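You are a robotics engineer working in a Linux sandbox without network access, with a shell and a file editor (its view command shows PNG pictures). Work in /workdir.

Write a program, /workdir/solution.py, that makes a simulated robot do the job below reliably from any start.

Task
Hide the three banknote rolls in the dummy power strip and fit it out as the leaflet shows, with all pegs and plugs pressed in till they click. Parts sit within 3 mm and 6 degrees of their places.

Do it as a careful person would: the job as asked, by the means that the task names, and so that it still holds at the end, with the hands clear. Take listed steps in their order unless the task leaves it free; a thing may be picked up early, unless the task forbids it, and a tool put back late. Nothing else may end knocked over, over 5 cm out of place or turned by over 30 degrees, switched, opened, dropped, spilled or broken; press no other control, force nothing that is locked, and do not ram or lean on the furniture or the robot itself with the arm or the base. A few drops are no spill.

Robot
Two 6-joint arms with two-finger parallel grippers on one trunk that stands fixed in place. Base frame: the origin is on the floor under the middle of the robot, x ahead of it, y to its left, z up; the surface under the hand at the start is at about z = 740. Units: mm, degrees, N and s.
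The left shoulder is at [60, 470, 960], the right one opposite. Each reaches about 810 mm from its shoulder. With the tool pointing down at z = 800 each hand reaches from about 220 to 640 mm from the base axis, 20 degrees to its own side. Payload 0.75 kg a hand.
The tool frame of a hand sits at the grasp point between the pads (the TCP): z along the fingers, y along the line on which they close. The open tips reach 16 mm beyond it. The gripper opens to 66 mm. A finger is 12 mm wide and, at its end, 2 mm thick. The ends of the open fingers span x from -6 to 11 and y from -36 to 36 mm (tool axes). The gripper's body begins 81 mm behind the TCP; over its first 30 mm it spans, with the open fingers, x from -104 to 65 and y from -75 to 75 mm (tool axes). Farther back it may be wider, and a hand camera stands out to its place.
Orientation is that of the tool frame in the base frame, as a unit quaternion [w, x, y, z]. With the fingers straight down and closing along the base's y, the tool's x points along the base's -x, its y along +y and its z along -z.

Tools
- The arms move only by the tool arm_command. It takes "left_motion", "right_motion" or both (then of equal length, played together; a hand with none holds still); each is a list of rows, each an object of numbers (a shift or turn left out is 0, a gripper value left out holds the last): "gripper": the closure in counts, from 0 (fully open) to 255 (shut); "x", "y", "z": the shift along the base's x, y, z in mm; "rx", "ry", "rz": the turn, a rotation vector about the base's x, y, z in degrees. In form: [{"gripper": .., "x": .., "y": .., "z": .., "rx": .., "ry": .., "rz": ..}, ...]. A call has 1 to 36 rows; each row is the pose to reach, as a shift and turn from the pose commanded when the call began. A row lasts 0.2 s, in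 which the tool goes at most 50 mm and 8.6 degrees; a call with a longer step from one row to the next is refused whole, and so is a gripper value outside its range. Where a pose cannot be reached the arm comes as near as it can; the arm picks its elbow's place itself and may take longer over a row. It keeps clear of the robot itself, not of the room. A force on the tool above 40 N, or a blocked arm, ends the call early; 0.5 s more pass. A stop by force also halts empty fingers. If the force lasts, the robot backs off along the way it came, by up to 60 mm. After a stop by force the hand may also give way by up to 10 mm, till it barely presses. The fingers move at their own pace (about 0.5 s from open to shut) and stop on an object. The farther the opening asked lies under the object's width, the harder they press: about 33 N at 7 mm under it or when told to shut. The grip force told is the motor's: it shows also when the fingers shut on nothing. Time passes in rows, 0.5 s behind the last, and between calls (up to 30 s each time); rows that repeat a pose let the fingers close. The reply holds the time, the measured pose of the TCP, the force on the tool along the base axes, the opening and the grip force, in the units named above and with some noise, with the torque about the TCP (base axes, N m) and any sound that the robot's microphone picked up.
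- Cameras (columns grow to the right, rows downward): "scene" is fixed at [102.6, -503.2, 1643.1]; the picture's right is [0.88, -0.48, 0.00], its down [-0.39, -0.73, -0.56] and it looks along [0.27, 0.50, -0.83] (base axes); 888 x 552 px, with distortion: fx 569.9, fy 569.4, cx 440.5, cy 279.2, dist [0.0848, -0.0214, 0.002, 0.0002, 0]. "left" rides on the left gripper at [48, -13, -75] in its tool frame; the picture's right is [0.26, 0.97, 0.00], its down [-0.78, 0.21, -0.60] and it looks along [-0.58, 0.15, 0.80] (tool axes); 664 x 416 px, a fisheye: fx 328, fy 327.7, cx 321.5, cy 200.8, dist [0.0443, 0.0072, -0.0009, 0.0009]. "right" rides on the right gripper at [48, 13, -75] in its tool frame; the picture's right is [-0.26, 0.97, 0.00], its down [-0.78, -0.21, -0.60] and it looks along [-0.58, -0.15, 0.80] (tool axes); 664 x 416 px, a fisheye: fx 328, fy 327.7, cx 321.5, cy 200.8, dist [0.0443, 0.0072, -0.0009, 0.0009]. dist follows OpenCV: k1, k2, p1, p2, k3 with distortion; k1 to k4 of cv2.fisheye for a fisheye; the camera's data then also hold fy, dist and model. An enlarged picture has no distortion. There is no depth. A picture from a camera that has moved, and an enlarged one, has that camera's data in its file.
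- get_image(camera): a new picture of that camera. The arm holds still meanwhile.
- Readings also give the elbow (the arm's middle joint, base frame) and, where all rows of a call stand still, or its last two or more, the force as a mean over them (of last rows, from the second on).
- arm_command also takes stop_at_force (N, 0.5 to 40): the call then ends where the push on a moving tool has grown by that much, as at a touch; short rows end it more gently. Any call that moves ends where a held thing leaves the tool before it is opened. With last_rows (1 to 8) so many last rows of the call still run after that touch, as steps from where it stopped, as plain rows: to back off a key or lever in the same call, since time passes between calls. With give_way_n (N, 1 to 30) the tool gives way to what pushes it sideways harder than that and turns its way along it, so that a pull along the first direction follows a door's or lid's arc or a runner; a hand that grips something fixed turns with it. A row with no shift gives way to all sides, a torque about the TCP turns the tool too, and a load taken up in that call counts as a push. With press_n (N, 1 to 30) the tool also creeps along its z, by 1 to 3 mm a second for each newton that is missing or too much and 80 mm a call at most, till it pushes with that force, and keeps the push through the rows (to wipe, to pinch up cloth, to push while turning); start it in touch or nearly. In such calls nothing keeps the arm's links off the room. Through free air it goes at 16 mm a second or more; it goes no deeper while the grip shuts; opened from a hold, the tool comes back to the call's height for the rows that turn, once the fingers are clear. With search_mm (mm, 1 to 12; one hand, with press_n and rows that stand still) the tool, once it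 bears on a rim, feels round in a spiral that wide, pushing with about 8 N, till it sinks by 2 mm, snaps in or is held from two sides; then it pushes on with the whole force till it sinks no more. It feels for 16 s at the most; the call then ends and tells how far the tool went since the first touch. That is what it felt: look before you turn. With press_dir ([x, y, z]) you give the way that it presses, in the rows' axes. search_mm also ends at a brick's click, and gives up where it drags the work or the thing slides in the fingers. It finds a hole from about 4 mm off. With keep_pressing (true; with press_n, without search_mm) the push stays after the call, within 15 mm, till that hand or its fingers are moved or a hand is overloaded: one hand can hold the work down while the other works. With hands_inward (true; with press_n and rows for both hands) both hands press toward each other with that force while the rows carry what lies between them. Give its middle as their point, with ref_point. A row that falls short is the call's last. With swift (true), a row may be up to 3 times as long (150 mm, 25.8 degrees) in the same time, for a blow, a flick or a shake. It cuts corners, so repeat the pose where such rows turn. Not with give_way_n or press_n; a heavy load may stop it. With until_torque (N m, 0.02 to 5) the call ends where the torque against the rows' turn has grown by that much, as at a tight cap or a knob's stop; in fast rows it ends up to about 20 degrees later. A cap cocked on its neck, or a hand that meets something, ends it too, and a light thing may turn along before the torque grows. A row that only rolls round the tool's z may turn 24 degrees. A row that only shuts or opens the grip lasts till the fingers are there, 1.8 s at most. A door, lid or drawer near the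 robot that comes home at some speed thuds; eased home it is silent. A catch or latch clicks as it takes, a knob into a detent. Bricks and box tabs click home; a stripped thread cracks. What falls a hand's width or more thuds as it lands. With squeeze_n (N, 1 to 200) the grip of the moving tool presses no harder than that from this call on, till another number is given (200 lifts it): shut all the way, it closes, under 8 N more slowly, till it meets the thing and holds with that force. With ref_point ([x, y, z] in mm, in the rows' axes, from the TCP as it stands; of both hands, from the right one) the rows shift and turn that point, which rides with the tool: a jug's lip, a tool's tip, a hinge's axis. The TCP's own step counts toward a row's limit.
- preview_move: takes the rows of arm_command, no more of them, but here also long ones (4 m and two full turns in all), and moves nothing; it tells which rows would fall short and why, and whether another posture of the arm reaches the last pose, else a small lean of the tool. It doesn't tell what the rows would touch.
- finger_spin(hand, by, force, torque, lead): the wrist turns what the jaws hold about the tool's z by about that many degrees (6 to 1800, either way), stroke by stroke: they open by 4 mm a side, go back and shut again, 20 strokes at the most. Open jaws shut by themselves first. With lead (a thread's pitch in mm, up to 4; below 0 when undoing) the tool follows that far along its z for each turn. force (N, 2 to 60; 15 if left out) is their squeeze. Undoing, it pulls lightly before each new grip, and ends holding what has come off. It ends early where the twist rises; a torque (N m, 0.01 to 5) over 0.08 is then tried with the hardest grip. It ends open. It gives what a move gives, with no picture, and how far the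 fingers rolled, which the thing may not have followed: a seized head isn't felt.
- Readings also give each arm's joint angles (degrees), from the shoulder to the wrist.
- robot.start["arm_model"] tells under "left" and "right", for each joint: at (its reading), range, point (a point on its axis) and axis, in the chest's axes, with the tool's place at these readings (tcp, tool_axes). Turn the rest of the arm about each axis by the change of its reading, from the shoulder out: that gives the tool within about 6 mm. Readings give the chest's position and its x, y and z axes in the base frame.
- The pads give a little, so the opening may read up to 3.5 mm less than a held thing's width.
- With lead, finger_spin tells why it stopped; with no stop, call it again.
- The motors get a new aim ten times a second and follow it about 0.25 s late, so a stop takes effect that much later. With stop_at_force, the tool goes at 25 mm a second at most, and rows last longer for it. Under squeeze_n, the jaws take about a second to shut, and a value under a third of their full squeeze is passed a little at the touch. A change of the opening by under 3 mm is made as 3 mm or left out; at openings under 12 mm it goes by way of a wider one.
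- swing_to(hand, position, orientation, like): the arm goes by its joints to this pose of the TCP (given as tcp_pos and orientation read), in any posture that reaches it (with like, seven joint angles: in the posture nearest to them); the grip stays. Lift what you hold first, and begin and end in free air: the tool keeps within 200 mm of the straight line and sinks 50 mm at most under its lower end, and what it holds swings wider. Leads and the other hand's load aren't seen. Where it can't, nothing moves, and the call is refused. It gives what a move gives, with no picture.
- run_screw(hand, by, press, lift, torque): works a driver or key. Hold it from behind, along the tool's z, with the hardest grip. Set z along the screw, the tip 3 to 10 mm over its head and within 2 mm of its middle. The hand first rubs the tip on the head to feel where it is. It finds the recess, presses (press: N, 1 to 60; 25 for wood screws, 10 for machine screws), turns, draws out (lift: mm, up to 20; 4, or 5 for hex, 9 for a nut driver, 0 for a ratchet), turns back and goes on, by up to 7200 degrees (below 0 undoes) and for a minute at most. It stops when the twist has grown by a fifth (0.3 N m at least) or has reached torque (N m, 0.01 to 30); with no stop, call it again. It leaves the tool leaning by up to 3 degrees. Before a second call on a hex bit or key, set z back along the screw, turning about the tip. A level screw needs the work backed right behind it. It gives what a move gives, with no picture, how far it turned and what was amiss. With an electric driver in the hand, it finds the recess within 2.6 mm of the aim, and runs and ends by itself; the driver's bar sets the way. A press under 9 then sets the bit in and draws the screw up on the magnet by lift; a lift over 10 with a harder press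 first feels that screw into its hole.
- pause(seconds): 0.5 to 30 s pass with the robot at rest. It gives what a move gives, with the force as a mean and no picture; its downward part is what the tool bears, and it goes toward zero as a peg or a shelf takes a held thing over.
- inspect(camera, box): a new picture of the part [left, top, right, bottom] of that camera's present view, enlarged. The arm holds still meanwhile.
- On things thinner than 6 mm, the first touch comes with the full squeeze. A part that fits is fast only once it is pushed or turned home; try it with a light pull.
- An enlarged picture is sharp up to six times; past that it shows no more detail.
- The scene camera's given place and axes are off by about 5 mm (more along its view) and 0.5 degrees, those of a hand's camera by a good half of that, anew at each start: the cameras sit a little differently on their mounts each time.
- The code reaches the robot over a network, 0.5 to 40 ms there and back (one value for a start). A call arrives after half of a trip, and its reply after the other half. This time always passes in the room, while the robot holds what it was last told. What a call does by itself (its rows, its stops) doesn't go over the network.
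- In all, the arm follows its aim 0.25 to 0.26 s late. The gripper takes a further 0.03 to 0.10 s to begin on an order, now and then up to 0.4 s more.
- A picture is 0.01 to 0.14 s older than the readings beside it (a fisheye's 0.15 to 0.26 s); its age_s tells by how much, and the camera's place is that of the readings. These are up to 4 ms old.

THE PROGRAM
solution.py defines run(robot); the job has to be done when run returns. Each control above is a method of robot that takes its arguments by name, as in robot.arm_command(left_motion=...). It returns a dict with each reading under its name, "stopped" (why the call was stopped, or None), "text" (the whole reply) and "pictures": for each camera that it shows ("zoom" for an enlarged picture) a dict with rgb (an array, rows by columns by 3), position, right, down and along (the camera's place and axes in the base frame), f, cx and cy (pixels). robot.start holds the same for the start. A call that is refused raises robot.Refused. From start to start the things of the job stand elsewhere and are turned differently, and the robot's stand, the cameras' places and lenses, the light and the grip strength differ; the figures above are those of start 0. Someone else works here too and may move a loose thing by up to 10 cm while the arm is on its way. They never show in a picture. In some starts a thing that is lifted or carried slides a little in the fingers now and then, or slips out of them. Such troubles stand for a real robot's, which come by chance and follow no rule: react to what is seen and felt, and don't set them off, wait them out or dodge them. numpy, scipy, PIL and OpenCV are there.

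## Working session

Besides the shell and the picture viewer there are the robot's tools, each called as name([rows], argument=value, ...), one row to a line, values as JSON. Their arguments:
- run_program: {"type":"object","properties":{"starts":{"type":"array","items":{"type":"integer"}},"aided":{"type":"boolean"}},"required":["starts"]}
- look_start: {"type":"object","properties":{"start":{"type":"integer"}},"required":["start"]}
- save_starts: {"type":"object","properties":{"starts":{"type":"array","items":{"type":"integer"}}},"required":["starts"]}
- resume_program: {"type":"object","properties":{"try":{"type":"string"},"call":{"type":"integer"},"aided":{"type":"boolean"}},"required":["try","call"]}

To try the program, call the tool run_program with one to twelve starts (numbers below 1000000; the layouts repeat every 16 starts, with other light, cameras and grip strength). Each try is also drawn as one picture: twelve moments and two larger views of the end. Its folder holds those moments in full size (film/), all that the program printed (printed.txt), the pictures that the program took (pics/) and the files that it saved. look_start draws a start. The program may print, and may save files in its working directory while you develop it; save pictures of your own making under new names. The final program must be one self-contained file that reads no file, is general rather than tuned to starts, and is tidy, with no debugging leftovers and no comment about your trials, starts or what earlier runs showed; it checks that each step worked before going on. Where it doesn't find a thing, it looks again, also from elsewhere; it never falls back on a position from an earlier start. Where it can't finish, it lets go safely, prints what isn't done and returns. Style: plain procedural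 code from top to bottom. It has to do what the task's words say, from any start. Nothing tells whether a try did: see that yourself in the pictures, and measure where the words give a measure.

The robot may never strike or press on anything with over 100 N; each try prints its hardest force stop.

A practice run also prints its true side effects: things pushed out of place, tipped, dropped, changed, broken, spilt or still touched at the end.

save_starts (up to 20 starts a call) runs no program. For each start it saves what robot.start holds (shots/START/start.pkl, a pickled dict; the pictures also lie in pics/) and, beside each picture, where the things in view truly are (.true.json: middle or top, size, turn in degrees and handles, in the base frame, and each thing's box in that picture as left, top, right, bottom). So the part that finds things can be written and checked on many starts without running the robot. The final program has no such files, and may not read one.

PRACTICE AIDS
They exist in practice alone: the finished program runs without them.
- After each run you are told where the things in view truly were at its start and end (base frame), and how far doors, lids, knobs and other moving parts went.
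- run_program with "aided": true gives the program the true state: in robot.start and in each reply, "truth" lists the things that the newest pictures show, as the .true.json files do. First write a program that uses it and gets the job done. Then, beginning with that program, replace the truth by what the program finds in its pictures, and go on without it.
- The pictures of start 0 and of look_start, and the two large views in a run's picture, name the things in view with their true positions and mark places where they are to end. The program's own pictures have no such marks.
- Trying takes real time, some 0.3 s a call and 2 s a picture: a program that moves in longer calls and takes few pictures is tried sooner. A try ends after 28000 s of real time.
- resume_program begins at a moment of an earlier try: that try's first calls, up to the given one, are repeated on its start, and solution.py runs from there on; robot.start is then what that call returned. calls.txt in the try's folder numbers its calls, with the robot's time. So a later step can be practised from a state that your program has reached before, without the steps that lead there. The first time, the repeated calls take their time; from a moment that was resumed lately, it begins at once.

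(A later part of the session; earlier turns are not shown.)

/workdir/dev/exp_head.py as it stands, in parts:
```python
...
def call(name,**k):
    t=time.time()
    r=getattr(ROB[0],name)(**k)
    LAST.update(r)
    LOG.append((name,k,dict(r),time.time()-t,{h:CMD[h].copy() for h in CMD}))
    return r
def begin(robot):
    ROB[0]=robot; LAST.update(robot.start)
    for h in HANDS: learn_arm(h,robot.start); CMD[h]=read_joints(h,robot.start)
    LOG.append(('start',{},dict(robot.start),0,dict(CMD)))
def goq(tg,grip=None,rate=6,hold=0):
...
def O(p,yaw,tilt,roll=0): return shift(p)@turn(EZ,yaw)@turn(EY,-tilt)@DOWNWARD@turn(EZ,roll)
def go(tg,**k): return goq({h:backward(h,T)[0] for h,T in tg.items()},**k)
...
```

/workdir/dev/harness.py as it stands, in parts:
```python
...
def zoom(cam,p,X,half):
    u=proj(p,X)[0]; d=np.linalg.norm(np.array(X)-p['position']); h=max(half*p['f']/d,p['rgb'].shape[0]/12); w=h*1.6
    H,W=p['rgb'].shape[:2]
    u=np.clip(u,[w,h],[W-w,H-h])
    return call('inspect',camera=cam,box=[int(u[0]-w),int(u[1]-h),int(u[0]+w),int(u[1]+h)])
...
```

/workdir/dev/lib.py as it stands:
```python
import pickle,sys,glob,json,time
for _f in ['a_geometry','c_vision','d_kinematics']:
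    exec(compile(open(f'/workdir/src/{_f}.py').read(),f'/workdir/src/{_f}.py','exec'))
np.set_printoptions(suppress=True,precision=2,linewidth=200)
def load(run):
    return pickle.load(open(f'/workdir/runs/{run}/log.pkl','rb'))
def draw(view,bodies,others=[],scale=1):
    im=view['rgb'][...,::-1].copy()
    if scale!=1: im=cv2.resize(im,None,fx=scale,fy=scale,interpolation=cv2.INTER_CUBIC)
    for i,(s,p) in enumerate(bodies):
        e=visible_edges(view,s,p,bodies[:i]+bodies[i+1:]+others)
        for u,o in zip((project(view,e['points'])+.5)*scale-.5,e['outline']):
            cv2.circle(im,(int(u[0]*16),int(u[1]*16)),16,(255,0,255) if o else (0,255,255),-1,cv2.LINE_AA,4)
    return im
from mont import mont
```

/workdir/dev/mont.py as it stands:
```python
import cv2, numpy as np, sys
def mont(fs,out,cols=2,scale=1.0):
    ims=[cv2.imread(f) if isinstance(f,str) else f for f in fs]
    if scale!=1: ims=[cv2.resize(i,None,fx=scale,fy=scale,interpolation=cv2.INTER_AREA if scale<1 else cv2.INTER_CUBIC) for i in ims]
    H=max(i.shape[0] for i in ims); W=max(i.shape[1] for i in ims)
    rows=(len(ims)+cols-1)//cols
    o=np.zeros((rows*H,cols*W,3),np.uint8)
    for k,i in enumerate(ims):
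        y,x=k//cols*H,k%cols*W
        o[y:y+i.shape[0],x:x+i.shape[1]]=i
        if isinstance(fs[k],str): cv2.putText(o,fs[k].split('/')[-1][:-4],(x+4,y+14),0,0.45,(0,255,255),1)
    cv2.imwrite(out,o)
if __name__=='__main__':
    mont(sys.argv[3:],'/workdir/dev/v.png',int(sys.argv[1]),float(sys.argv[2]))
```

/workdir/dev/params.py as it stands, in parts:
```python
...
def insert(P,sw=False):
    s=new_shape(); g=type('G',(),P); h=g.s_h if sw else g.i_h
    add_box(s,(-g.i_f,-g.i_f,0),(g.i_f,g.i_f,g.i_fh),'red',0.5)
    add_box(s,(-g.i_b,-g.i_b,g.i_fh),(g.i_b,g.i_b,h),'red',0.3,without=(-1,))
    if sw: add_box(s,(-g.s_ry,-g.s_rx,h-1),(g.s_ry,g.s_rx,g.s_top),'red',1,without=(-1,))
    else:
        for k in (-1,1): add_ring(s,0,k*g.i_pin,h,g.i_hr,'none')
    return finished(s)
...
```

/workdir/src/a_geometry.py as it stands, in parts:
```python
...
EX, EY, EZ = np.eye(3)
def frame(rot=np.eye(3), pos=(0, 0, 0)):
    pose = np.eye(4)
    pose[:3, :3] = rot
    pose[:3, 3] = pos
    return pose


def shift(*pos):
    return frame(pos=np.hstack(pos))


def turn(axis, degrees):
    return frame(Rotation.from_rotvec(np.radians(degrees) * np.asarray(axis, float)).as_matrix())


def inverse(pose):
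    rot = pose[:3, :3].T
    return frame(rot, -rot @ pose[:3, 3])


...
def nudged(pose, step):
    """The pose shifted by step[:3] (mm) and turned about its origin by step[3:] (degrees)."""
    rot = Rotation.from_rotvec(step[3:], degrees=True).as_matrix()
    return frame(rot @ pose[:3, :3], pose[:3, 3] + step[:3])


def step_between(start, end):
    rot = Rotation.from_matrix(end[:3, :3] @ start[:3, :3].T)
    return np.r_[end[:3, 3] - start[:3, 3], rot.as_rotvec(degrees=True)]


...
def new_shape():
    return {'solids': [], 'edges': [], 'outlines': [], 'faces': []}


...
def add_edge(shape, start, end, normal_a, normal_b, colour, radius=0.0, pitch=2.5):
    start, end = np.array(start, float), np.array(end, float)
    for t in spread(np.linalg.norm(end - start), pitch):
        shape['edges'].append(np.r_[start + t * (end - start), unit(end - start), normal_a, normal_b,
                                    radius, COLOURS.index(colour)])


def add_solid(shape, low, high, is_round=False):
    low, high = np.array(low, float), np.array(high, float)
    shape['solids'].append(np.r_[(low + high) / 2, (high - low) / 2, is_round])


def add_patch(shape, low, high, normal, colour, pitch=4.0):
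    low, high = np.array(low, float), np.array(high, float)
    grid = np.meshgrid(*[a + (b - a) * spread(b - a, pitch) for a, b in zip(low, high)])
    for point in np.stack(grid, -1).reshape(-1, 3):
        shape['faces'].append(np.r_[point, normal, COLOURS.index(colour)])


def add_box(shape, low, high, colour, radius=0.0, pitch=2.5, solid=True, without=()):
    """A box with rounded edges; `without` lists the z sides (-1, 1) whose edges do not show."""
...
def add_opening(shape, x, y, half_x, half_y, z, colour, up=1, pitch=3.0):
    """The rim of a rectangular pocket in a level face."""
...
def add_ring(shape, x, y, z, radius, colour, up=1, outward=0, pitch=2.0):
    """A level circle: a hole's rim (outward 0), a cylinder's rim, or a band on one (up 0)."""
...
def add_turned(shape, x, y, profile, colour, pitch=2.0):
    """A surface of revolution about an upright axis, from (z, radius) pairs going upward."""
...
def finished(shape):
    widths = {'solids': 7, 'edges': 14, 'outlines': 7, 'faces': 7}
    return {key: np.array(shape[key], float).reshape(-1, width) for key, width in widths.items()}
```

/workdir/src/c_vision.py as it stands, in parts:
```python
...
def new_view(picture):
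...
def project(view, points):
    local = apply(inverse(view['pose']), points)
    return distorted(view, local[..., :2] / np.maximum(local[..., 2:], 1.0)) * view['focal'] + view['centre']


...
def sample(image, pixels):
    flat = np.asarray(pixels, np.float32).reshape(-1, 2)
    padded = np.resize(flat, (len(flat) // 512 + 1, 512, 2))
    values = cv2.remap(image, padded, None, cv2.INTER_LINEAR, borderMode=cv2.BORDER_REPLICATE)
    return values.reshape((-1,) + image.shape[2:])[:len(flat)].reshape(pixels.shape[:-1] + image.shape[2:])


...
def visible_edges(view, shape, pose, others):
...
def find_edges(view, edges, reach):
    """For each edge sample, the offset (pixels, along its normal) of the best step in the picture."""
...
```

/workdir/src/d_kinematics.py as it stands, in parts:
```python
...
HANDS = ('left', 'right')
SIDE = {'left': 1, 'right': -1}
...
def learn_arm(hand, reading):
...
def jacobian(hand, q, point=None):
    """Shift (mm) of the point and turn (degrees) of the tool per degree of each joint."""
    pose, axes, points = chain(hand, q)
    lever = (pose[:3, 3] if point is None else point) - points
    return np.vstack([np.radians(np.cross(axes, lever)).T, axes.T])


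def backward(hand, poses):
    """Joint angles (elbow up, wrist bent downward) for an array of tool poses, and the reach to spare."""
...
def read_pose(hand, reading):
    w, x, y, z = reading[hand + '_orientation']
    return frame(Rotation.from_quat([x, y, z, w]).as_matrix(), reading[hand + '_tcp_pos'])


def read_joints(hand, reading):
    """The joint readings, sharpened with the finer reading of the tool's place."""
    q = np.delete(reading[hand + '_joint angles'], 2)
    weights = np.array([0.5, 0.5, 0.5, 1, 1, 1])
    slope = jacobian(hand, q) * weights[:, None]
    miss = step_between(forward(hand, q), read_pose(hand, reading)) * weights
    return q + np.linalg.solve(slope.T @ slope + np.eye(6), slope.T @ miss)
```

```bash
cd /workdir; cat > src/b_parts.py <<'EOF'
# ---------------------------------------------------------------- the things of the job
# The board's frame lies on its surface under the middle of the strip's base,
# with y along the strip toward its dark end.

PITCH = 54.0
PEG_HOLE = 148.0
BASE_TOP = 30.0
TABLE = -8.0
PLUG_HOLDERS = [(x, y) for x in (30, -65) for y in (-240, -325)]
PEG_HOLDERS = [(-170, -240), (-170, -300)]
STICK_HOLDER = (-170, -365, 13)
ROLL_CRADLES = [(x, 245) for x in (40, -20, -80)]


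def add_cradle(shape, x, y, floor, colour):
    for end in (-1, 1):
        add_box(shape, (x - 6, y + 35 * end - 1.5, floor), (x + 6, y + 35 * end + 1.5, floor + 11), colour, without=(-1,))
        for side in (-1, 1):
            post = np.array([x + 13.3 * side, y + 21.5 * end, floor])
            add_solid(shape, post - (1.5, 1.5, 0), post + (1.5, 1.5, 11))


def board_shape():
    shape = new_shape()
    add_box(shape, (-234, -419.3, TABLE), (84, 419.3, 0), 'wood', 0, 6, solid=False, without=(-1,))
    add_solid(shape, (-234, -419.3, TABLE), (84, 419.3, 0))
    add_opening(shape, -75, 0, 154, 414.2, 0, 'wood', pitch=6)
    add_patch(shape, (-222, -407, 0), (72, 407, 0), EZ, 'board', 20)
    add_box(shape, (-29, -162, 0), (29, 162, BASE_TOP), 'none', 0, 4, solid=False, without=(-1,))
    add_opening(shape, 0, 0, 26.6, 134.2, BASE_TOP, 'none', pitch=4)
    add_solid(shape, (-29, -162, 0), (29, 162, 3))
    for side in (-1, 1):
        add_solid(shape, (27.8 * side - 1.2, -162, 0), (27.8 * side + 1.2, 162, BASE_TOP))
        add_solid(shape, (-29, PEG_HOLE * side - 14, 0), (29, PEG_HOLE * side + 14, BASE_TOP))
        add_ring(shape, 0, PEG_HOLE * side, BASE_TOP, 3.4, 'none')
        add_edge(shape, (29 * side, -138, 0), (29 * side, 138, 0), side * EX, -EZ, 'white', 0, 4)
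        add_patch(shape, (29 * side, -130, 8), (29 * side, 130, 26), side * EX, 'white', 12)
    add_patch(shape, (-25, -158, BASE_TOP), (25, -138, BASE_TOP), EZ, 'white', 8)
    add_patch(shape, (-25, 138, BASE_TOP), (25, 158, BASE_TOP), EZ, 'black', 8)
    for x, y in PLUG_HOLDERS:
        add_box(shape, (x - 13, y - 18, 0), (x + 13, y + 18, 20), 'wood', 0.4, 4)
        for side in (-1, 1):
            add_ring(shape, x, y + 9.5 * side, 20, 3, 'none')
    for x, y in PEG_HOLDERS:
        add_box(shape, (x - 11, y - 11, 0), (x + 11, y + 11, 35), 'wood', 0.4, 4)
        add_ring(shape, x, y, 35, 3.8, 'none')
    x, y, z = STICK_HOLDER
    add_box(shape, (x - 9, y - 13, 0), (x + 9, y + 13, z), 'wood', 0.4, 4)
    return finished(shape)


def deck_shape():
    shape = new_shape()
    add_box(shape, (-29, -162, 4.6), (29, 162, 16), 'grey', 0, 4, solid=False)
    add_solid(shape, (-26, -133, 0), (26, 133, 5))
    add_solid(shape, (-29, -162, 5), (29, 162, 10))
    add_grid(shape, 21.5, 10, 16, 'grey')
    return finished(shape)


def face_frame_shape():
    shape = new_shape()
    add_box(shape, (-29, -162, 0), (29, 162, 12), 'white', 0, 4, solid=False)
    add_grid(shape, 19.2, 0, 12, 'white')
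    return finished(shape)


def add_grid(shape, half, bottom, top, colour):
    """The rails, ribs and pierced ends round a row of five square openings."""
    borders = [-162] + [k * PITCH + side * half for k in range(-2, 3) for side in (-1, 1)] + [162]
    for y0, y1 in zip(borders[::2], borders[1::2]):
        add_solid(shape, (-29, y0, bottom), (29, y1, top))
        add_patch(shape, (-24, y0 + 2, top), (24, y1 - 2, top), EZ, colour, 10)
    for k in range(-2, 3):
        add_opening(shape, 0, k * PITCH, half, half, top, colour, pitch=4)
    for side in (-1, 1):
        low, high = sorted((side * half, side * 29))
        add_solid(shape, (low, -162, bottom), (high, 162, top))
        add_patch(shape, (low + 2, -160, top), (high - 2, 160, top), EZ, colour, 10)
        add_ring(shape, 0, side * PEG_HOLE, top, 3.7, 'none')


def insert_shape(colour):
    shape = new_shape()
    add_box(shape, (-21, -21, 0), (21, 21, 6), colour, 0.5)
    add_box(shape, (-18.5, -18.5, 6), (18.5, 18.5, 23.5), colour, 0.3, without=(-1,))
    if colour == 'black':
        add_box(shape, (-12, -8, 22.5), (12, 8, 27.6), 'red', 1, without=(-1,))
    else:
        for side in (-1, 1):
            add_ring(shape, 0, 9.5 * side, 23.5, 2.45, 'none', pitch=1.2)
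    return finished(shape)


def roll_shape():
    shape = new_shape()
    add_turned(shape, 0, 0, [(-32.3, 10), (-31.3, 11), (31.3, 11), (32.3, 10)], 'note')
    for side in (-1, 1):
        add_ring(shape, 0, 0, 32.2 * side, 10.4, 'note', side, 1)
    return finished(shape)


def peg_shape():
    shape = new_shape()
    add_turned(shape, 0, 0, [(-34.6, 1), (-31.6, 2.9), (0, 2.9)], 'black', 1.5)
    add_turned(shape, 0, 0, [(0, 8.9), (10, 8.9)], 'black', 1.5)
    add_ring(shape, 0, 0, -34.6, 1, 'black', -1, 1, 1)
    add_ring(shape, 0, 0, 0, 8.8, 'black', -1, 1)
    add_ring(shape, 0, 0, 10, 8.8, 'black', 1, 1)
    return finished(shape)


def plug_shape(name):
    shape = new_shape()
    for side in (-1, 1):
        add_turned(shape, 0, 9.5 * side, [(-19, 0.8), (-17, 2), (0, 2)], 'steel', 1.5)
        add_ring(shape, 0, 9.5 * side, -19, 0.8, 'steel', -1, 1, 1)
    if name == 'charger':
        add_box(shape, (-13, -18, 0), (13, 18, 42), 'white', 0.7)
        add_opening(shape, 0, 0, 2.75, 6.4, 42, 'none', pitch=1.5)
    elif name == 'adaptor':
        add_box(shape, (-16, -21, 0), (16, 21, 48), 'black', 3)
    elif name == 'repeller':
        add_box(shape, (-20, -20, 0), (20, 20, 30), 'teal', 4)
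    else:
        dome = [(23 + 19 * np.sin(a), 19 * np.cos(a)) for a in np.radians(np.arange(0, 89, 11))]
        add_turned(shape, 0, 0, [(0, 20), (18, 20)], 'pink')
        add_turned(shape, 0, 0, [(18, 19)] + dome, 'white')
        add_ring(shape, 0, 0, 0, 20, 'pink', -1, 1)
        add_ring(shape, 0, 0, 18, 20, 'pink', 1, 1)
        add_patch(shape, (-13, -13, 0), (13, 13, 0), -EZ, 'pink', 6)
    return finished(shape)


def stick_shape():
    shape = new_shape()
    add_box(shape, (-2.25, -6, -11), (2.25, 6, 0), 'steel', 0, 1.5, without=(1,))
    add_box(shape, (-4.5, -8.5, 0), (4.5, 8.5, 22), 'purple', 1, 2)
    add_box(shape, (-4.5, -8.5, 22), (4.5, 8.5, 46), 'white', 2.5, 2)
    return finished(shape)
EOF
cat >> src/c_vision.py <<'EOF'


def pixel_slopes(view, points, pivot):
    """Pixel motion per mm of shift and per degree of turn of the points about the pivot."""
    pixels = project(view, points)
    moves = [axis + 0 * points for axis in np.eye(3)]
    moves += [np.radians(np.cross(axis, points - pivot)) for axis in np.eye(3)]
    return np.stack([(project(view, points + 0.01 * move) - pixels) / 0.01 for move in moves], -1)


def edge_distances(view):
    """For eight directions, each pixel's distance from the nearest edge that runs that way."""
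    if 'distances' not in view:
        smooth = cv2.GaussianBlur(view['log'], (0, 0), 0.9)
        dx, dy = cv2.Sobel(smooth, -1, 1, 0), cv2.Sobel(smooth, -1, 0, 1)
        xx, yy, xy = np.sum(dx * dx, 2), np.sum(dy * dy, 2), np.sum(dx * dy, 2)
        angle, strength = 0.5 * np.arctan2(2 * xy, xx - yy), 500 * np.sqrt(xx + yy)
        ridge = cv2.Canny((strength * np.cos(angle)).astype(np.int16), (strength * np.sin(angle)).astype(np.int16),
                          110, 220, L2gradient=True) > 0
        view['distances'] = np.stack([
            cv2.distanceTransform((~(ridge & (np.abs(np.cos(angle - k * np.pi / 8)) > 0.93))).astype(np.uint8),
                                  cv2.DIST_L2, 3).clip(0, 60) for k in range(8)])
    return view['distances']


def edge_agreement(view, edges, pixels, blur):
    """Share of the edge samples, drawn at these pixels, that lie on an edge of their own direction."""
    across = project(view, edges['points'] + 0.1 * edges['normals']) - project(view, edges['points'])
    bins = np.round(np.arctan2(across[:, 1], across[:, 0]) * 8 / np.pi).astype(int) % 8
    distances = edge_distances(view)
    height, width = distances.shape[1:]
    column, row = np.moveaxis(np.rint(pixels).astype(np.int32), -1, 0)
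    inside = (column >= 0) & (column < width) & (row >= 0) & (row < height)
    gap = distances[bins, row.clip(0, height - 1), column.clip(0, width - 1)]
    return np.where(inside, 1 / (1 + (gap / blur) ** 2), 0.3).mean(-1)


def thinned(edges, count):
    keep = np.unique(np.linspace(0, len(edges['points']) - 1, count).astype(int))
    return {key: column[keep] for key, column in edges.items()}


def joined_edges(view, bodies, others):
    found = [visible_edges(view, *body, bodies[:i] + bodies[i + 1:] + others) for i, body in enumerate(bodies)]
    return {key: np.concatenate([edges[key] for edges in found]) for key in found[0]}


def search_motion(view, edges, pivot, covariance, count=1500):
    """The motion of the edge samples about the pivot, within the covariance, that lays them on the picture's edges."""
    edges = thinned(edges, 300)
    root = np.linalg.cholesky(covariance + 1e-6 * np.eye(6))
    random = np.random.default_rng(0)
    spread_px = np.sqrt(np.median(np.sum((pixel_slopes(view, edges['points'], pivot) @ root) ** 2, (1, 2))))
    tries, scatter = 1.2 * random.normal(size=(count, 6)), 0.5
    tries[0] = 0
    while True:
        steps = tries @ root.T
        rots = Rotation.from_rotvec(steps[:, 3:], degrees=True).as_matrix()
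        moved = (edges['points'] - pivot) @ np.swapaxes(rots, 1, 2) + (pivot + steps[:, None, :3])
        blur = max(1.2, 0.5 * scatter * spread_px)
        score = edge_agreement(view, edges, project(view, moved), blur) - 0.003 * np.sum(tries ** 2, 1)
        best = np.argsort(-score)[:max(8, int(60 * scatter))]
        if blur <= 1.2:
            return steps[best[0]]
        scatter *= 0.62
        parents = tries[best]
        tries = np.vstack([parents, parents[random.integers(len(parents), size=count // 2)]
                           + scatter * random.normal(size=(count // 2, 6))])


def moved_about(pose, pivot, step):
    return shift(pivot) @ nudged(shift(-pivot) @ frame(), np.zeros(6)) @ frame() if step is None else \
        shift(pivot + step[:3]) @ frame(Rotation.from_rotvec(step[3:], degrees=True).as_matrix()) @ shift(-pivot) @ pose


def refine(view, camera, fixed, free, screens, reaches=(5, 3.5, 2.5, 2)):
    """Fit the camera's pose and the poses of the free bodies to the picture's edges.

    camera is (pivot, prior pose, covariance), or None where it is known; free holds
    (shape, pose, prior pose, covariance); screens only hide. Returns the free bodies' poses,
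    the covariance of all unknowns and, per free body and for the fixed ones, how well their edges matched.
    """
    pivot, camera_prior, camera_covariance = camera or (np.zeros(3), view['pose'], 1e-8 * np.eye(6))
    poses = [pose for _, pose, _, _ in free]
    size = 6 * (len(free) + 1)
    for reach in reaches:
        information, pull = np.zeros((size, size)), np.zeros(size)
        tool = inverse(camera_prior) @ shift(pivot)
        priors = [(view['pose'] @ tool, shift(pivot), camera_covariance)]
        priors += [(pose, prior, covariance) for pose, (_, _, prior, covariance) in zip(poses, free)]
        for i, (pose, prior, covariance) in enumerate(priors):
            block = slice(6 * i, 6 * i + 6)
            information[block, block] = np.linalg.inv(covariance + 1e-8 * np.eye(6))
            pull[block] = information[block, block] @ step_between(pose, prior)
        centre = priors[0][0][:3, 3]
        bodies = [(body[0], pose) for body, pose in zip(free, poses)]
        groups = [([body], bodies[:i] + bodies[i + 1:] + fixed) for i, body in enumerate(bodies)]
        groups += [(fixed, bodies)] if camera and fixed else []
        matches = []
        for i, (group, others) in enumerate(groups):
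            edges = joined_edges(view, group, others + screens)
            if len(edges['points']) < 4:
                matches.append((0, 0.0))
                continue
            _, across, offset, weight = find_edges(view, edges, reach)
            rows = np.zeros((len(offset), size))
            rows[:, :6] = -np.einsum('ni,nij->nj', across, pixel_slopes(view, edges['points'], centre))
            if i < len(free):
                rows[:, 6 * i + 6:6 * i + 12] = np.einsum('ni,nij->nj', across,
                                                          pixel_slopes(view, edges['points'], poses[i][:3, 3]))
            per_mm = view['focal'][0] / np.linalg.norm(edges['points'] - view['pose'][:3, 3], axis=1)
            noise = np.hypot(0.5, 0.2 * per_mm)
            matches.append((len(offset), np.mean((np.abs(offset) < 1.8 * noise) & (weight > 0.1))))
            weight = weight / (1 + (offset / np.maximum(0.35 * reach, noise)) ** 2) ** 2 / (2 * noise) ** 2
            information += rows.T @ (rows * weight[:, None])
            pull += rows.T @ (offset * weight)
        step = np.linalg.solve(information, pull).reshape(-1, 6)
        view['pose'] = moved_about(view['pose'], centre, step[0])
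        poses = [nudged(pose, move) for pose, move in zip(poses, step[1:])]
    return poses, np.linalg.inv(information), matches
EOF
python3 - <<'EOF'
s=open('/workdir/src/c_vision.py').read()
s=s.replace("""    return shift(pivot) @ nudged(shift(-pivot) @ frame(), np.zeros(6)) @ frame() if step is None else \\
        shift(pivot + step[:3]) @ frame(Rotation.from_rotvec(step[3:], degrees=True).as_matrix()) @ shift(-pivot) @ pose
""","""    return nudged(shift(pivot), step) @ shift(-pivot) @ pose
""")
open('/workdir/src/c_vision.py','w').write(s)
EOF
cd dev; sed -i "s/\['a_geometry','c_vision'/['a_geometry','b_parts','c_vision'/" lib.py; cat > camfit.py <<'EOF'
from lib import *
def truth_bodies(T):
    dk=np.array([t for t in T if t['name']=='socket deck'][0]['centre']); o=dk+[93,0,-8]
    B=[(board_shape(),shift(o))]
    for t in T:
        c=np.array(t['centre']); n=t['name']
        if n=='socket deck': B.append((deck_shape(),shift(c-[0,0,8])))
        elif n=='face frame': B.append((face_frame_shape(),shift(c-[0,0,6])@turn(EZ,t['yaw']+90)))
        elif 'roll' in n: B.append((roll_shape(),shift(c)@turn(EX,90)))
    return B
if __name__=='__main__':
  for run in sys.argv[1:]:
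    L=load(run); B=truth_bodies(L[0][2]['truth']); out=[]; ims=[]
    for h in HANDS: learn_arm(h,L[0][2])
    last=None
    for l in L[1:]:
        if l[0]=='arm_command': last=l; continue
        h=l[1]['camera']; v=new_view(l[2]['pictures'][h]); tool=read_pose(h,last[2]); prior=v['pose'].copy(); piv=tool[:3,3]
        C=np.diag([6,6,6,3,3,3.])**2; t=time.time()
        e=joined_edges(v,B,[]); px=project(v,e['points']); dark=sample(v['log'].mean(2),px)<np.log(16+45); e={k:a[~(dark&(px[:,1]>90))] for k,a in e.items()}
        if len(e['points'])<30: continue
        s=search_motion(v,e,piv,C,3000)
        v['pose']=inverse(moved_about(frame(),piv,s))@prior
        _,cov,m=refine(v,(piv,prior,C),B,[],[],(6,4,3,2,2,2))
        true=v['pose']@inverse(prior)@tool; d=step_between(tool,true); q=read_joints(h,last[2])
        out.append(dict(h=h,q=q,tool=tool,true=true,cov=cov,m=m,cam=v['pose'],prior=prior,cmd=last[4][h],F=last[2][h+'_ft_force'],M=last[2][h+'_moment']))
        if len(out)%12==1: ims.append(draw(v,B))
    pickle.dump(out,open(f'camfit_{run}.pkl','wb'))
    mont(ims,'v.png',3,.8)
EOF
(time python3 camfit.py 005_start0 005_start14 &  python3 camfit.py 005_start9; wait) 2>&1 | tail -5; python3 - <<'EOF'
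from lib import *
for i,o in enumerate(pickle.load(open('camfit_005_start9.pkl','rb'))[:46]):
    T=o['tool']; d=step_between(T,o['true']); R=T[:3,:3]
    print(i,o['q'].round(1),(d[:3]).round(1),(d[3:]).round(2),'%d %.2f'%o['m'][0])
EOF
```

```text
real	1m32.350s
user	1m27.404s
sys	0m3.774s
0 [  8.7 -24.3 153.8   9.7  20.3 -13.5] [2.8 2.4 1.2] [-1.12  0.14  2.22] 1816 0.66
1 [  -3.2    6.2  125.3   60.3   50.7 -111.7] [ 2.6 -0.9  1.3] [-0.79  1.47  2.32] 2173 0.74
2 [ 37.3   2.3 128.3   1.6  20.9  -0.8] [5.  2.6 1.1] [-0.78  0.89  2.26] 2313 0.66
3 [ 39.9   2.2 128.5   0.7  20.4   0. ] [7.  4.7 0.8] [-0.79  0.9   2.81] 2406 0.67
4 [ 37.7   2.2 128.5   1.7  20.3  -1. ] [ 0.6 -3.4  0.8] [-0.66  0.77  1.5 ] 2380 0.66
5 [ 35.2   2.1 128.5   1.2  20.4  -0.6] [3.6 0.3 1.1] [-0.59  0.78  2.17] 2284 0.68
6 [ 37.7   2.1 128.6   0.4  20.3   0.7] [4.5 1.3 1. ] [-0.81  0.81  2.44] 2299 0.67
7 [ 37.7   2.9 128.5   0.6  20.4   0.4] [4.1 0.8 4.4] [-1.07  0.53  2.15] 2316 0.63
8 [ 37.7   2.3 128.6   0.7  20.4   0.4] [ 3.6  0.9 -1.4] [-0.65  1.16  2.04] 2324 0.64
9 [ 37.7  -0.2 128.6   0.9  20.4  -0.1] [ 3.9  1.6 -0.5] [-0.69  1.05  2.4 ] 2384 0.68
10 [ 37.6   0.4 128.7   1.2  20.   -0.5] [3.9 0.7 2.3] [-0.85  0.86  2.06] 2374 0.67
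11 [ 37.6   0.6 130.7   1.3  20.1  -0.4] [ 7.6 -0.7  4.8] [-1.03  0.24  2.44] 2347 0.67
12 [ 37.6   0.7 129.    0.7  20.3   0.2] [ 0.9  3.5 -2.1] [-0.45  1.35  2.24] 2320 0.67
13 [ 37.6   0.8 126.4   0.6  20.4   0.3] [ 0.6  3.6 -3. ] [-0.46  1.36  2.2 ] 2359 0.69
14 [ 37.7   0.8 128.1   0.2  20.3   0.8] [ 6.  -0.6  3.4] [-1.1   0.5   2.19] 2390 0.69
15 [ 37.7   0.8 128.4   3.1  20.3  -0.2] [4.9 1.2 1.7] [-0.51  0.7   2.09] 2413 0.69
16 [ 37.6   0.8 128.4   2.1  20.3  -1.1] [3.4 0.3 1.1] [-1.21  1.27  2.74] 2419 0.68
17 [ 37.6   0.8 128.6  -0.9  20.   -0.7] [3.8 0.7 1.4] [-0.9   1.04  2.39] 2378 0.66
18 [ 37.5   0.8 128.6   1.1  20.   -0.7] [4.4 1.3 1.3] [-0.53  0.75  1.99] 2377 0.68
19 [ 37.6   0.8 128.6   0.8  22.6   0.3] [ 6.  -0.2  2.3] [-1.11  0.24  2.19] 2339 0.67
20 [ 37.6   0.8 128.6   1.   20.7  -0.1] [3.4 2.2 0.5] [-0.58  1.2   2.53] 2327 0.66
21 [ 37.5   0.8 128.6   2.2  18.   -1.5] [ 2.1  3.2 -0.3] [-0.17  1.61  2.27] 2347 0.69
22 [ 37.5   0.8 128.6   1.8  20.   -1.1] [5.5 0.5 2.2] [-1.08  0.47  2.29] 2366 0.66
23 [ 37.6   0.8 128.6   0.4  20.3   3. ] [4.2 0.7 1.4] [-0.72  0.96  2.  ] 2366 0.71
24 [ 37.6   0.9 128.6   0.9  20.3   0. ] [4.2 1.3 1.2] [-1.09  1.16  2.91] 2313 0.65
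25 [ 37.6   0.9 128.6   0.8  20.4  -2.2] [3.6 0.5 1.2] [-1.06  1.06  2.53] 2324 0.64
26 [ 37.6   0.9 128.6   1.   20.4  -0.4] [4.  1.1 1.2] [-0.58  0.78  1.82] 2322 0.66
27 [ 25.4  14.3 104.7   9.2  47.6 -27.8] [ 1.9 -1.6 -0.2] [-0.62  0.25  2.6 ] 2277 0.65
28 [ 43.7  24.7  91.1 -15.8  62.6  21.2] [ 4.1  2.6 -0.4] [-0.8   0.22  1.9 ] 2080 0.62
29 [ 70.5  47.5  57.5 -43.1  91.1 111.8] [ 3.6  5.2 -0.2] [-0.28  0.37  1.48] 1509 0.78
30 [41.3 48.6 45.1 -0.5 86.4 57.1] [ 0.6  0.3 -0.7] [0.2  0.19 2.03] 1694 0.71
31 [ 30.2 -22.  147.1 -10.5  26.3  19. ] [4.5 0.6 1.3] [-0.96  0.61  2.3 ] 2404 0.67
32 [ 49.9  -4.  141.5 -78.   30.  111.1] [2.7 5.5 0.6] [-1.15  0.47  2.39] 1267 0.75
33 [ 10.8  25.4  88.4   0.9  67.4 -72.8] [ 1.7 -3.1 -0.9] [-0.3  -0.1   2.93] 2516 0.71
34 [46.  31.8 71.7 -0.3 76.  64.1] [ 5.1  5.6 -0.7] [-0.24  0.49  1.51] 1955 0.70
35 [ 70.5  31.1  96.5 -49.6  68.9 120. ] [2.  4.1 0.5] [-0.78 -0.14  2.31] 1575 0.78
36 [ 40.9 -10.  152.2 -88.1  28.2 119.5] [2.7 2.8 1.2] [-1.49 -0.11  2.55] 998 0.79
37 [-18.1   5.1 125.9  41.4  44.3 -93.6] [ 1.2 -2.  -0.1] [-1.08  0.38  2.3 ] 2300 0.48
38 [43.2 39.4 60.2  0.1 80.  49.5] [ 4.3  4.7 -0.1] [-0.35  0.67  1.71] 1935 0.67
39 [ 53.   10.6 122.3 -56.2  58.7 119.2] [ 1.1  3.1 -0.8] [-0.76 -0.2   2.01] 636 0.71
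40 [-11.8  -6.3 141.9  45.1  37.  -90.2] [ 3.6 -1.3  0.5] [-1.18  0.6   2.32] 2424 0.56
41 [ 63.4  14.8 110.  -36.7  57.3 104.5] [ 2.6  6.5 -0.5] [-0.44  0.92  2.15] 1687 0.71
42 [ 65.3  22.9  97.8 -36.2  54.9  91.6] [ 2.5  6.5 -0.1] [-0.67  0.33  2.6 ] 2146 0.68
43 [ 10.4   2.  121.1   6.5  44.5 -57.4] [ 2.6 -4.7 -0.2] [-0.65  0.37  2.67] 2621 0.66
44 [20.2 21.2 89.4  1.1 69.2 -2.7] [ 3.3  1.3 -0.1] [-0.63  0.05  1.63] 1576 0.67
45 [ -34.9  -13.1  155.3   70.4   45.1 -123.6] [4.1 0.6 2. ] [-1.8   0.41  1.88] 2426 0.73
```

```bash
cd /workdir; cat src/a_geometry.py src/c_vision.py src/d_kinematics.py dev/exp_head.py > solution.py; cat >> solution.py <<'EOF'
def run(robot):
    begin(robot)
    deck=np.array([t for t in robot.start['truth'] if t['name']=='socket deck'][0]['centre'])
    park={h:O([300,SIDE[h]*420,1050],0,0) for h in HANDS}
    go(park)
    h='left'
    goq({h:np.array([40,30,85,-10,60,10.])},hold=4); call('get_image',camera=h)
    for j in range(6):
        for d in ((1,1,-1,-1,-1,1) if j not in (1,2) else (-2,-1,2,1,1,-2)):
            goq({h:CMD[h]+np.eye(6)[j]*d},hold=3); call('get_image',camera=h)
    go(park)
    # gripper silhouettes
    p=call('get_image',camera='scene')['pictures']['scene']; v=new_view(p)
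    for grip in (0,255):
        for a in range(-150,180,30) if grip==0 else (-90,0,90):
            T=O([420,180,950],-30,0,a); q=backward(h,O([420,180,950],-30,0,0))[0]; q[5]=a
            goq({h:q},grip=grip,hold=3)
            for c,hh in (([420,180,1040],150),([420,180,975],60)):
                u=project(v,np.array(c,float)); s=hh*p['f']/np.linalg.norm(c-p['position'])
                call('inspect',camera='scene',box=[int(u[0]-1.6*s),int(u[1]-s),int(u[0]+1.6*s),int(u[1]+s)])
    goq({h:backward(h,O([420,250,1000],-30,30,0))[0]},grip=0,hold=3)
    for grip in (0,60,120,180,230,255):
        goq({h:CMD[h]},grip=grip,hold=5); call('get_image',camera=h); print(grip,LAST['left_grip_width'],LAST['left_grasp_force'])
    end()
EOF
sed -i "s/'left':\[\[250/&/" solution.py
```

```text
(no output)
```

run_program(starts=[4], aided=true)

```text
start 4: the program ran to its end; ended at 139 s after 139 calls; force stops 0; side effects: none; picture: runs/006_start4/film.png
truly, at the start (base frame, mm): blue banknote roll middle [618.0, 245.0, 759.0], turned 0.0 degrees; blue banknote roll middle [558.0, 245.0, 759.0], turned 0.0 degrees; blue banknote roll middle [498.0, 245.0, 759.0], turned 0.0 degrees; socket deck middle [485.0, 0.0, 756.0], turned -90.0 degrees; switch insert middle [429.0, 235.0, 762.0], turned 151.0 degrees; red socket insert middle [475.0, 404.0, 760.0], turned 69.0 degrees; yellow socket insert middle [658.0, 322.0, 760.0], turned 64.0 degrees; green socket insert middle [389.0, 402.0, 760.0], turned 170.0 degrees; blue socket insert middle [556.0, 411.0, 760.0], turned 11.0 degrees; face frame middle [393.0, 0.0, 754.0], turned -90.0 degrees; locking peg middle [505.0, -264.0, 757.0], turned 64.0 degrees; locking peg middle [386.0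, -199.0, 757.0], turned 23.0 degrees; phone charger middle [692.0, -333.0, 756.0], turned -45.0 degrees; mains adaptor middle [488.0, -406.0, 764.0], turned -6.0 degrees; night light middle [711.0, -250.0, 761.0], turned -24.0 degrees; mosquito repeller middle [485.0, -349.0, 768.0], turned -6.0 degrees
truly, at the end (base frame, mm): blue banknote roll middle [618.0, 245.0, 759.0], turned 0.0 degrees; blue banknote roll middle [558.0, 245.0, 759.0], turned 0.0 degrees; blue banknote roll middle [498.0, 245.0, 759.0], turned 0.0 degrees; socket deck middle [485.0, 0.0, 756.0], turned -90.0 degrees; switch insert middle [429.0, 235.0, 762.0], turned 151.0 degrees; red socket insert middle [475.0, 404.0, 760.0], turned 69.0 degrees; yellow socket insert middle [658.0, 322.0, 760.0], turned 64.0 degrees; green socket insert middle [389.0, 402.0, 760.0], turned 170.0 degrees; blue socket insert middle [556.0, 411.0, 760.0], turned 11.0 degrees; face frame middle [393.0, 0.0, 754.0], turned -90.0 degrees; locking peg middle [505.0, -264.0, 757.0], turned 64.0 degrees; locking peg middle [386.0, -199.0, 757.0], turned 23.0 degrees; phone charger middle [692.0, -333.0, 756.0], turned -45.0 degrees; mains adaptor middle [488.0, -406.0, 764.0], turned -6.0 degrees; night light middle [711.0, -250.0, 761.0], turned -24.0 degrees; mosquito repeller middle [485.0, -349.0, 768.0], turned -6.0 degrees
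0 66.1 0.1
60 50.0 0.0
120 35.0 0.0
180 18.9 0.0
230 5.9 0.1
255 0.0 25.9
```

```bash
cd /workdir/dev; sed -i "s/        h=l\[1\]\['camera'\]; v=/        if l[0]!='get_image' or l[1]['camera']=='scene': continue\n        h=l[1]['camera']; v=/" camfit.py; python3 camfit.py 006_start4; python3 - <<'EOF'
from lib import *
L=load('006_start4')
for h in HANDS: learn_arm(h,L[0][2])
O=pickle.load(open('camfit_006_start4.pkl','rb'))
for i,o in enumerate(O[:37]):
    J=jacobian('left',o['q']); d=step_between(o['tool'],o['true'])
    print(i,o['q']-O[0]['q'],'e',(o['cmd']-o['q']).round(1),'dq',np.linalg.solve(J,d),'%.2f'%o['m'][0][1])
EOF
cd ../runs/006_start4/pics; python3 - <<'EOF'
import glob,cv2,sys
sys.path.insert(0,'/workdir/dev')
from mont import mont
f=sorted(glob.glob('*zoom.png'))
ims=[cv2.imread(x) for x in f]
g=lambda i:(255*(i/255.)**.7).astype('uint8')
mont([g(ims[i][:,200:700]) for i in (0,4,8,12,16,20)]+[g(ims[i][:,200:700]) for i in (3,9,15,23,25,27)],'/workdir/dev/v.png',6,.62)
EOF
```

```text
0 [0. 0. 0. 0. 0. 0.] e [ 0.6  0.7 -0.7 -1.4 -0.3  1. ] dq [-0.18  0.03 -0.59  0.66 -0.37  2.16] 0.46
1 [ 1.05 -0.02  0.01 -0.22 -0.43  0.15] e [ 0.6  0.7 -0.7 -1.2  0.1  0.9] dq [-0.18  0.06 -0.62  0.67 -0.34  2.15] 0.46
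2 [ 2.07  0.   -0.02 -0.21 -0.54  0.06] e [ 0.6  0.7 -0.7 -1.2  0.2  1. ] dq [-0.2   0.04 -0.6   0.69 -0.35  2.15] 0.45
3 [ 1.53  0.05 -0.25 -0.35 -0.16  0.25] e [ 0.1  0.6 -0.5 -1.1 -0.2  0.8] dq [-0.17  0.05 -0.59  0.66 -0.37  2.19] 0.47
4 [ 0.65  0.08 -0.27 -0.38 -0.2   0.13] e [-0.   0.6 -0.4 -1.1 -0.1  0.9] dq [-0.16  0.04 -0.59  0.67 -0.36  2.19] 0.46
5 [-0.47  0.08 -0.24 -0.3  -0.41  0.16] e [ 0.1  0.6 -0.5 -1.1  0.1  0.9] dq [-0.18  0.01 -0.55  0.65 -0.39  2.18] 0.47
6 [ 0.29  0.1  -0.25 -0.53 -0.37  0.23] e [ 0.3  0.6 -0.5 -0.9  0.   0.8] dq [-0.17  0.04 -0.55  0.69 -0.4   2.2 ] 0.46
7 [ 0.32  0.12 -0.3  -0.44 -0.33  0.27] e [ 0.3 -1.4 -0.4 -1.   0.   0.8] dq [-0.16  0.03 -0.56  0.66 -0.38  2.21] 0.47
8 [ 0.3  -0.86 -0.34 -0.36  0.07  0.27] e [ 0.3 -1.4 -0.4 -1.1 -0.4  0.8] dq [-0.18  0.01 -0.55  0.67 -0.38  2.18] 0.47
9 [ 0.33 -0.89 -0.34 -0.35 -0.12  0.06] e [ 0.3  0.6 -0.4 -1.1 -0.2  1. ] dq [-0.13  0.04 -0.56  0.62 -0.38  2.25] 0.46
10 [ 0.32 -0.05 -0.32 -0.42 -0.25  0.16] e [ 0.3  0.7 -0.4 -1.  -0.1  0.9] dq [-0.17  0.03 -0.57  0.64 -0.39  2.2 ] 0.46
11 [ 0.34  0.68 -0.12 -0.41 -0.62  0.28] e [ 0.3  1.  -0.6 -1.   0.3  0.8] dq [-0.18  0.03 -0.57  0.67 -0.39  2.18] 0.46
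12 [ 0.33  0.68 -0.13 -0.34 -0.46  0.25] e [ 0.3 -1.  -0.6 -1.1  0.1  0.8] dq [-0.16  0.05 -0.6   0.68 -0.34  2.17] 0.45
13 [ 0.33  0.68 -2.05 -0.3  -0.24  0.26] e [ 0.3 -1.  -0.7 -1.1 -0.1  0.8] dq [-0.17  0.03 -0.5   0.64 -0.44  2.17] 0.47
14 [ 0.34  0.68 -3.27 -0.3  -0.03  0.27] e [ 0.3 -1.  -0.4 -1.1 -0.3  0.8] dq [-0.16  0.02 -0.56  0.65 -0.38  2.2 ] 0.51
15 [ 0.36  0.62 -1.9  -0.26 -0.15 -0.05] e [ 0.3 -0.9  0.2 -1.2 -0.2  1.1] dq [-0.17  0.01 -0.56  0.65 -0.39  2.2 ] 0.47
16 [ 0.34  0.59 -0.53 -0.27 -0.22 -0.02] e [ 0.3 -0.9 -0.2 -1.2 -0.1  1.1] dq [-0.19  0.   -0.53  0.68 -0.4   2.15] 0.45
17 [ 0.32  0.57  0.24 -0.32 -0.27  0.02] e [ 0.3 -0.9  0.  -1.1 -0.1  1. ] dq [-0.17  0.09 -0.62  0.65 -0.39  2.19] 0.45
18 [ 0.31  0.51 -0.78 -0.3  -0.44  0.03] e [ 0.3 -0.8 -0.9 -1.1  0.1  1. ] dq [-0.16  0.02 -0.55  0.64 -0.37  2.21] 0.46
19 [ 0.34  0.5  -0.9   0.37 -0.44  0.06] e [ 0.3 -0.8 -0.8 -0.8  0.1  1. ] dq [-0.18  0.   -0.52  0.65 -0.41  2.19] 0.46
20 [ 0.33  0.49 -0.94  1.28 -0.48  0.37] e [ 0.3 -0.8 -0.8 -0.7  0.1  0.7] dq [-0.19  0.02 -0.54  0.64 -0.39  2.18] 0.45
21 [ 0.33  0.48 -1.02  0.6  -0.42  0.18] e [ 0.3 -0.8 -0.7 -1.   0.1  0.9] dq [-0.19  0.07 -0.61  0.65 -0.37  2.21] 0.47
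22 [ 0.32  0.42 -1.02 -0.02 -0.46  0.07] e [ 0.3 -0.7 -0.7 -1.4  0.1  1. ] dq [-0.17  0.05 -0.59  0.65 -0.38  2.19] 0.47
23 [ 0.33  0.41 -1.04 -1.21 -0.45  0.04] e [ 0.3 -0.7 -0.7 -1.2  0.1  1. ] dq [-0.17  0.02 -0.52  0.65 -0.41  2.2 ] 0.46
24 [ 0.34  0.42 -1.3  -0.66 -0.15  0.15] e [ 0.3 -0.7 -0.4 -0.8 -0.2  0.9] dq [-0.16  0.03 -0.59  0.65 -0.35  2.19] 0.47
25 [ 0.29  0.37 -1.33 -0.12  0.39 -0.23] e [ 0.3 -0.7 -0.4 -1.3  0.3  1.3] dq [-0.19  0.06 -0.62  0.67 -0.38  2.17] 0.47
26 [ 0.32  0.35 -1.29 -0.43  1.49  0.25] e [ 0.3 -0.6 -0.4 -1.   0.2  0.8] dq [-0.19  0.03 -0.57  0.67 -0.39  2.16] 0.46
27 [ 0.29  0.35 -1.34 -0.41  0.68 -0.12] e [ 0.3 -0.7 -0.4 -1.  -0.   1.2] dq [-0.18  0.09 -0.61  0.66 -0.4   2.17] 0.46
28 [ 0.32  0.32 -1.35 -0.41  0.17 -0.15] e [ 0.3 -0.6 -0.4 -1.  -0.5  1.2] dq [-0.17  0.02 -0.55  0.65 -0.37  2.18] 0.46
29 [ 0.3   0.34 -1.4  -0.45 -1.07  0.04] e [ 0.3 -0.6 -0.3 -1.  -0.3  1. ] dq [-0.18  0.05 -0.59  0.64 -0.37  2.19] 0.47
30 [ 0.29  0.34 -1.4  -0.36 -0.56  0.01] e [ 0.3 -0.6 -0.3 -1.1  0.2  1. ] dq [-0.17  0.01 -0.53  0.65 -0.39  2.18] 0.47
31 [ 0.29  0.33 -1.39 -0.35 -0.52  0.7 ] e [ 0.3 -0.6 -0.3 -1.1  0.2  1.3] dq [-0.18  0.03 -0.59  0.63 -0.36  2.17] 0.47
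32 [ 0.28  0.3  -1.35 -0.32 -0.54  1.74] e [ 0.3 -0.6 -0.4 -1.1  0.2  1.3] dq [-0.16  0.03 -0.56  0.64 -0.39  2.21] 0.48
33 [ 0.28  0.31 -1.38 -0.39 -0.46  1.49] e [ 0.3 -0.6 -0.3 -1.   0.1  0.5] dq [-0.18  0.03 -0.6   0.64 -0.35  2.18] 0.48
34 [ 0.28  0.3  -1.36 -0.42 -0.47  0.17] e [ 0.3 -0.6 -0.4 -1.   0.1  0.9] dq [-0.19  0.03 -0.58  0.66 -0.38  2.17] 0.47
35 [ 0.29  0.28 -1.35 -0.43 -0.44 -0.54] e [ 0.3 -0.6 -0.4 -1.   0.1  0.6] dq [-0.14  0.02 -0.55  0.63 -0.39  2.23] 0.46
36 [ 0.31  0.26 -1.33 -0.45 -0.46 -0.24] e [ 0.3 -0.6 -0.4 -1.   0.1  1.3] dq [-0.16  0.02 -0.55  0.66 -0.39  2.19] 0.47
```

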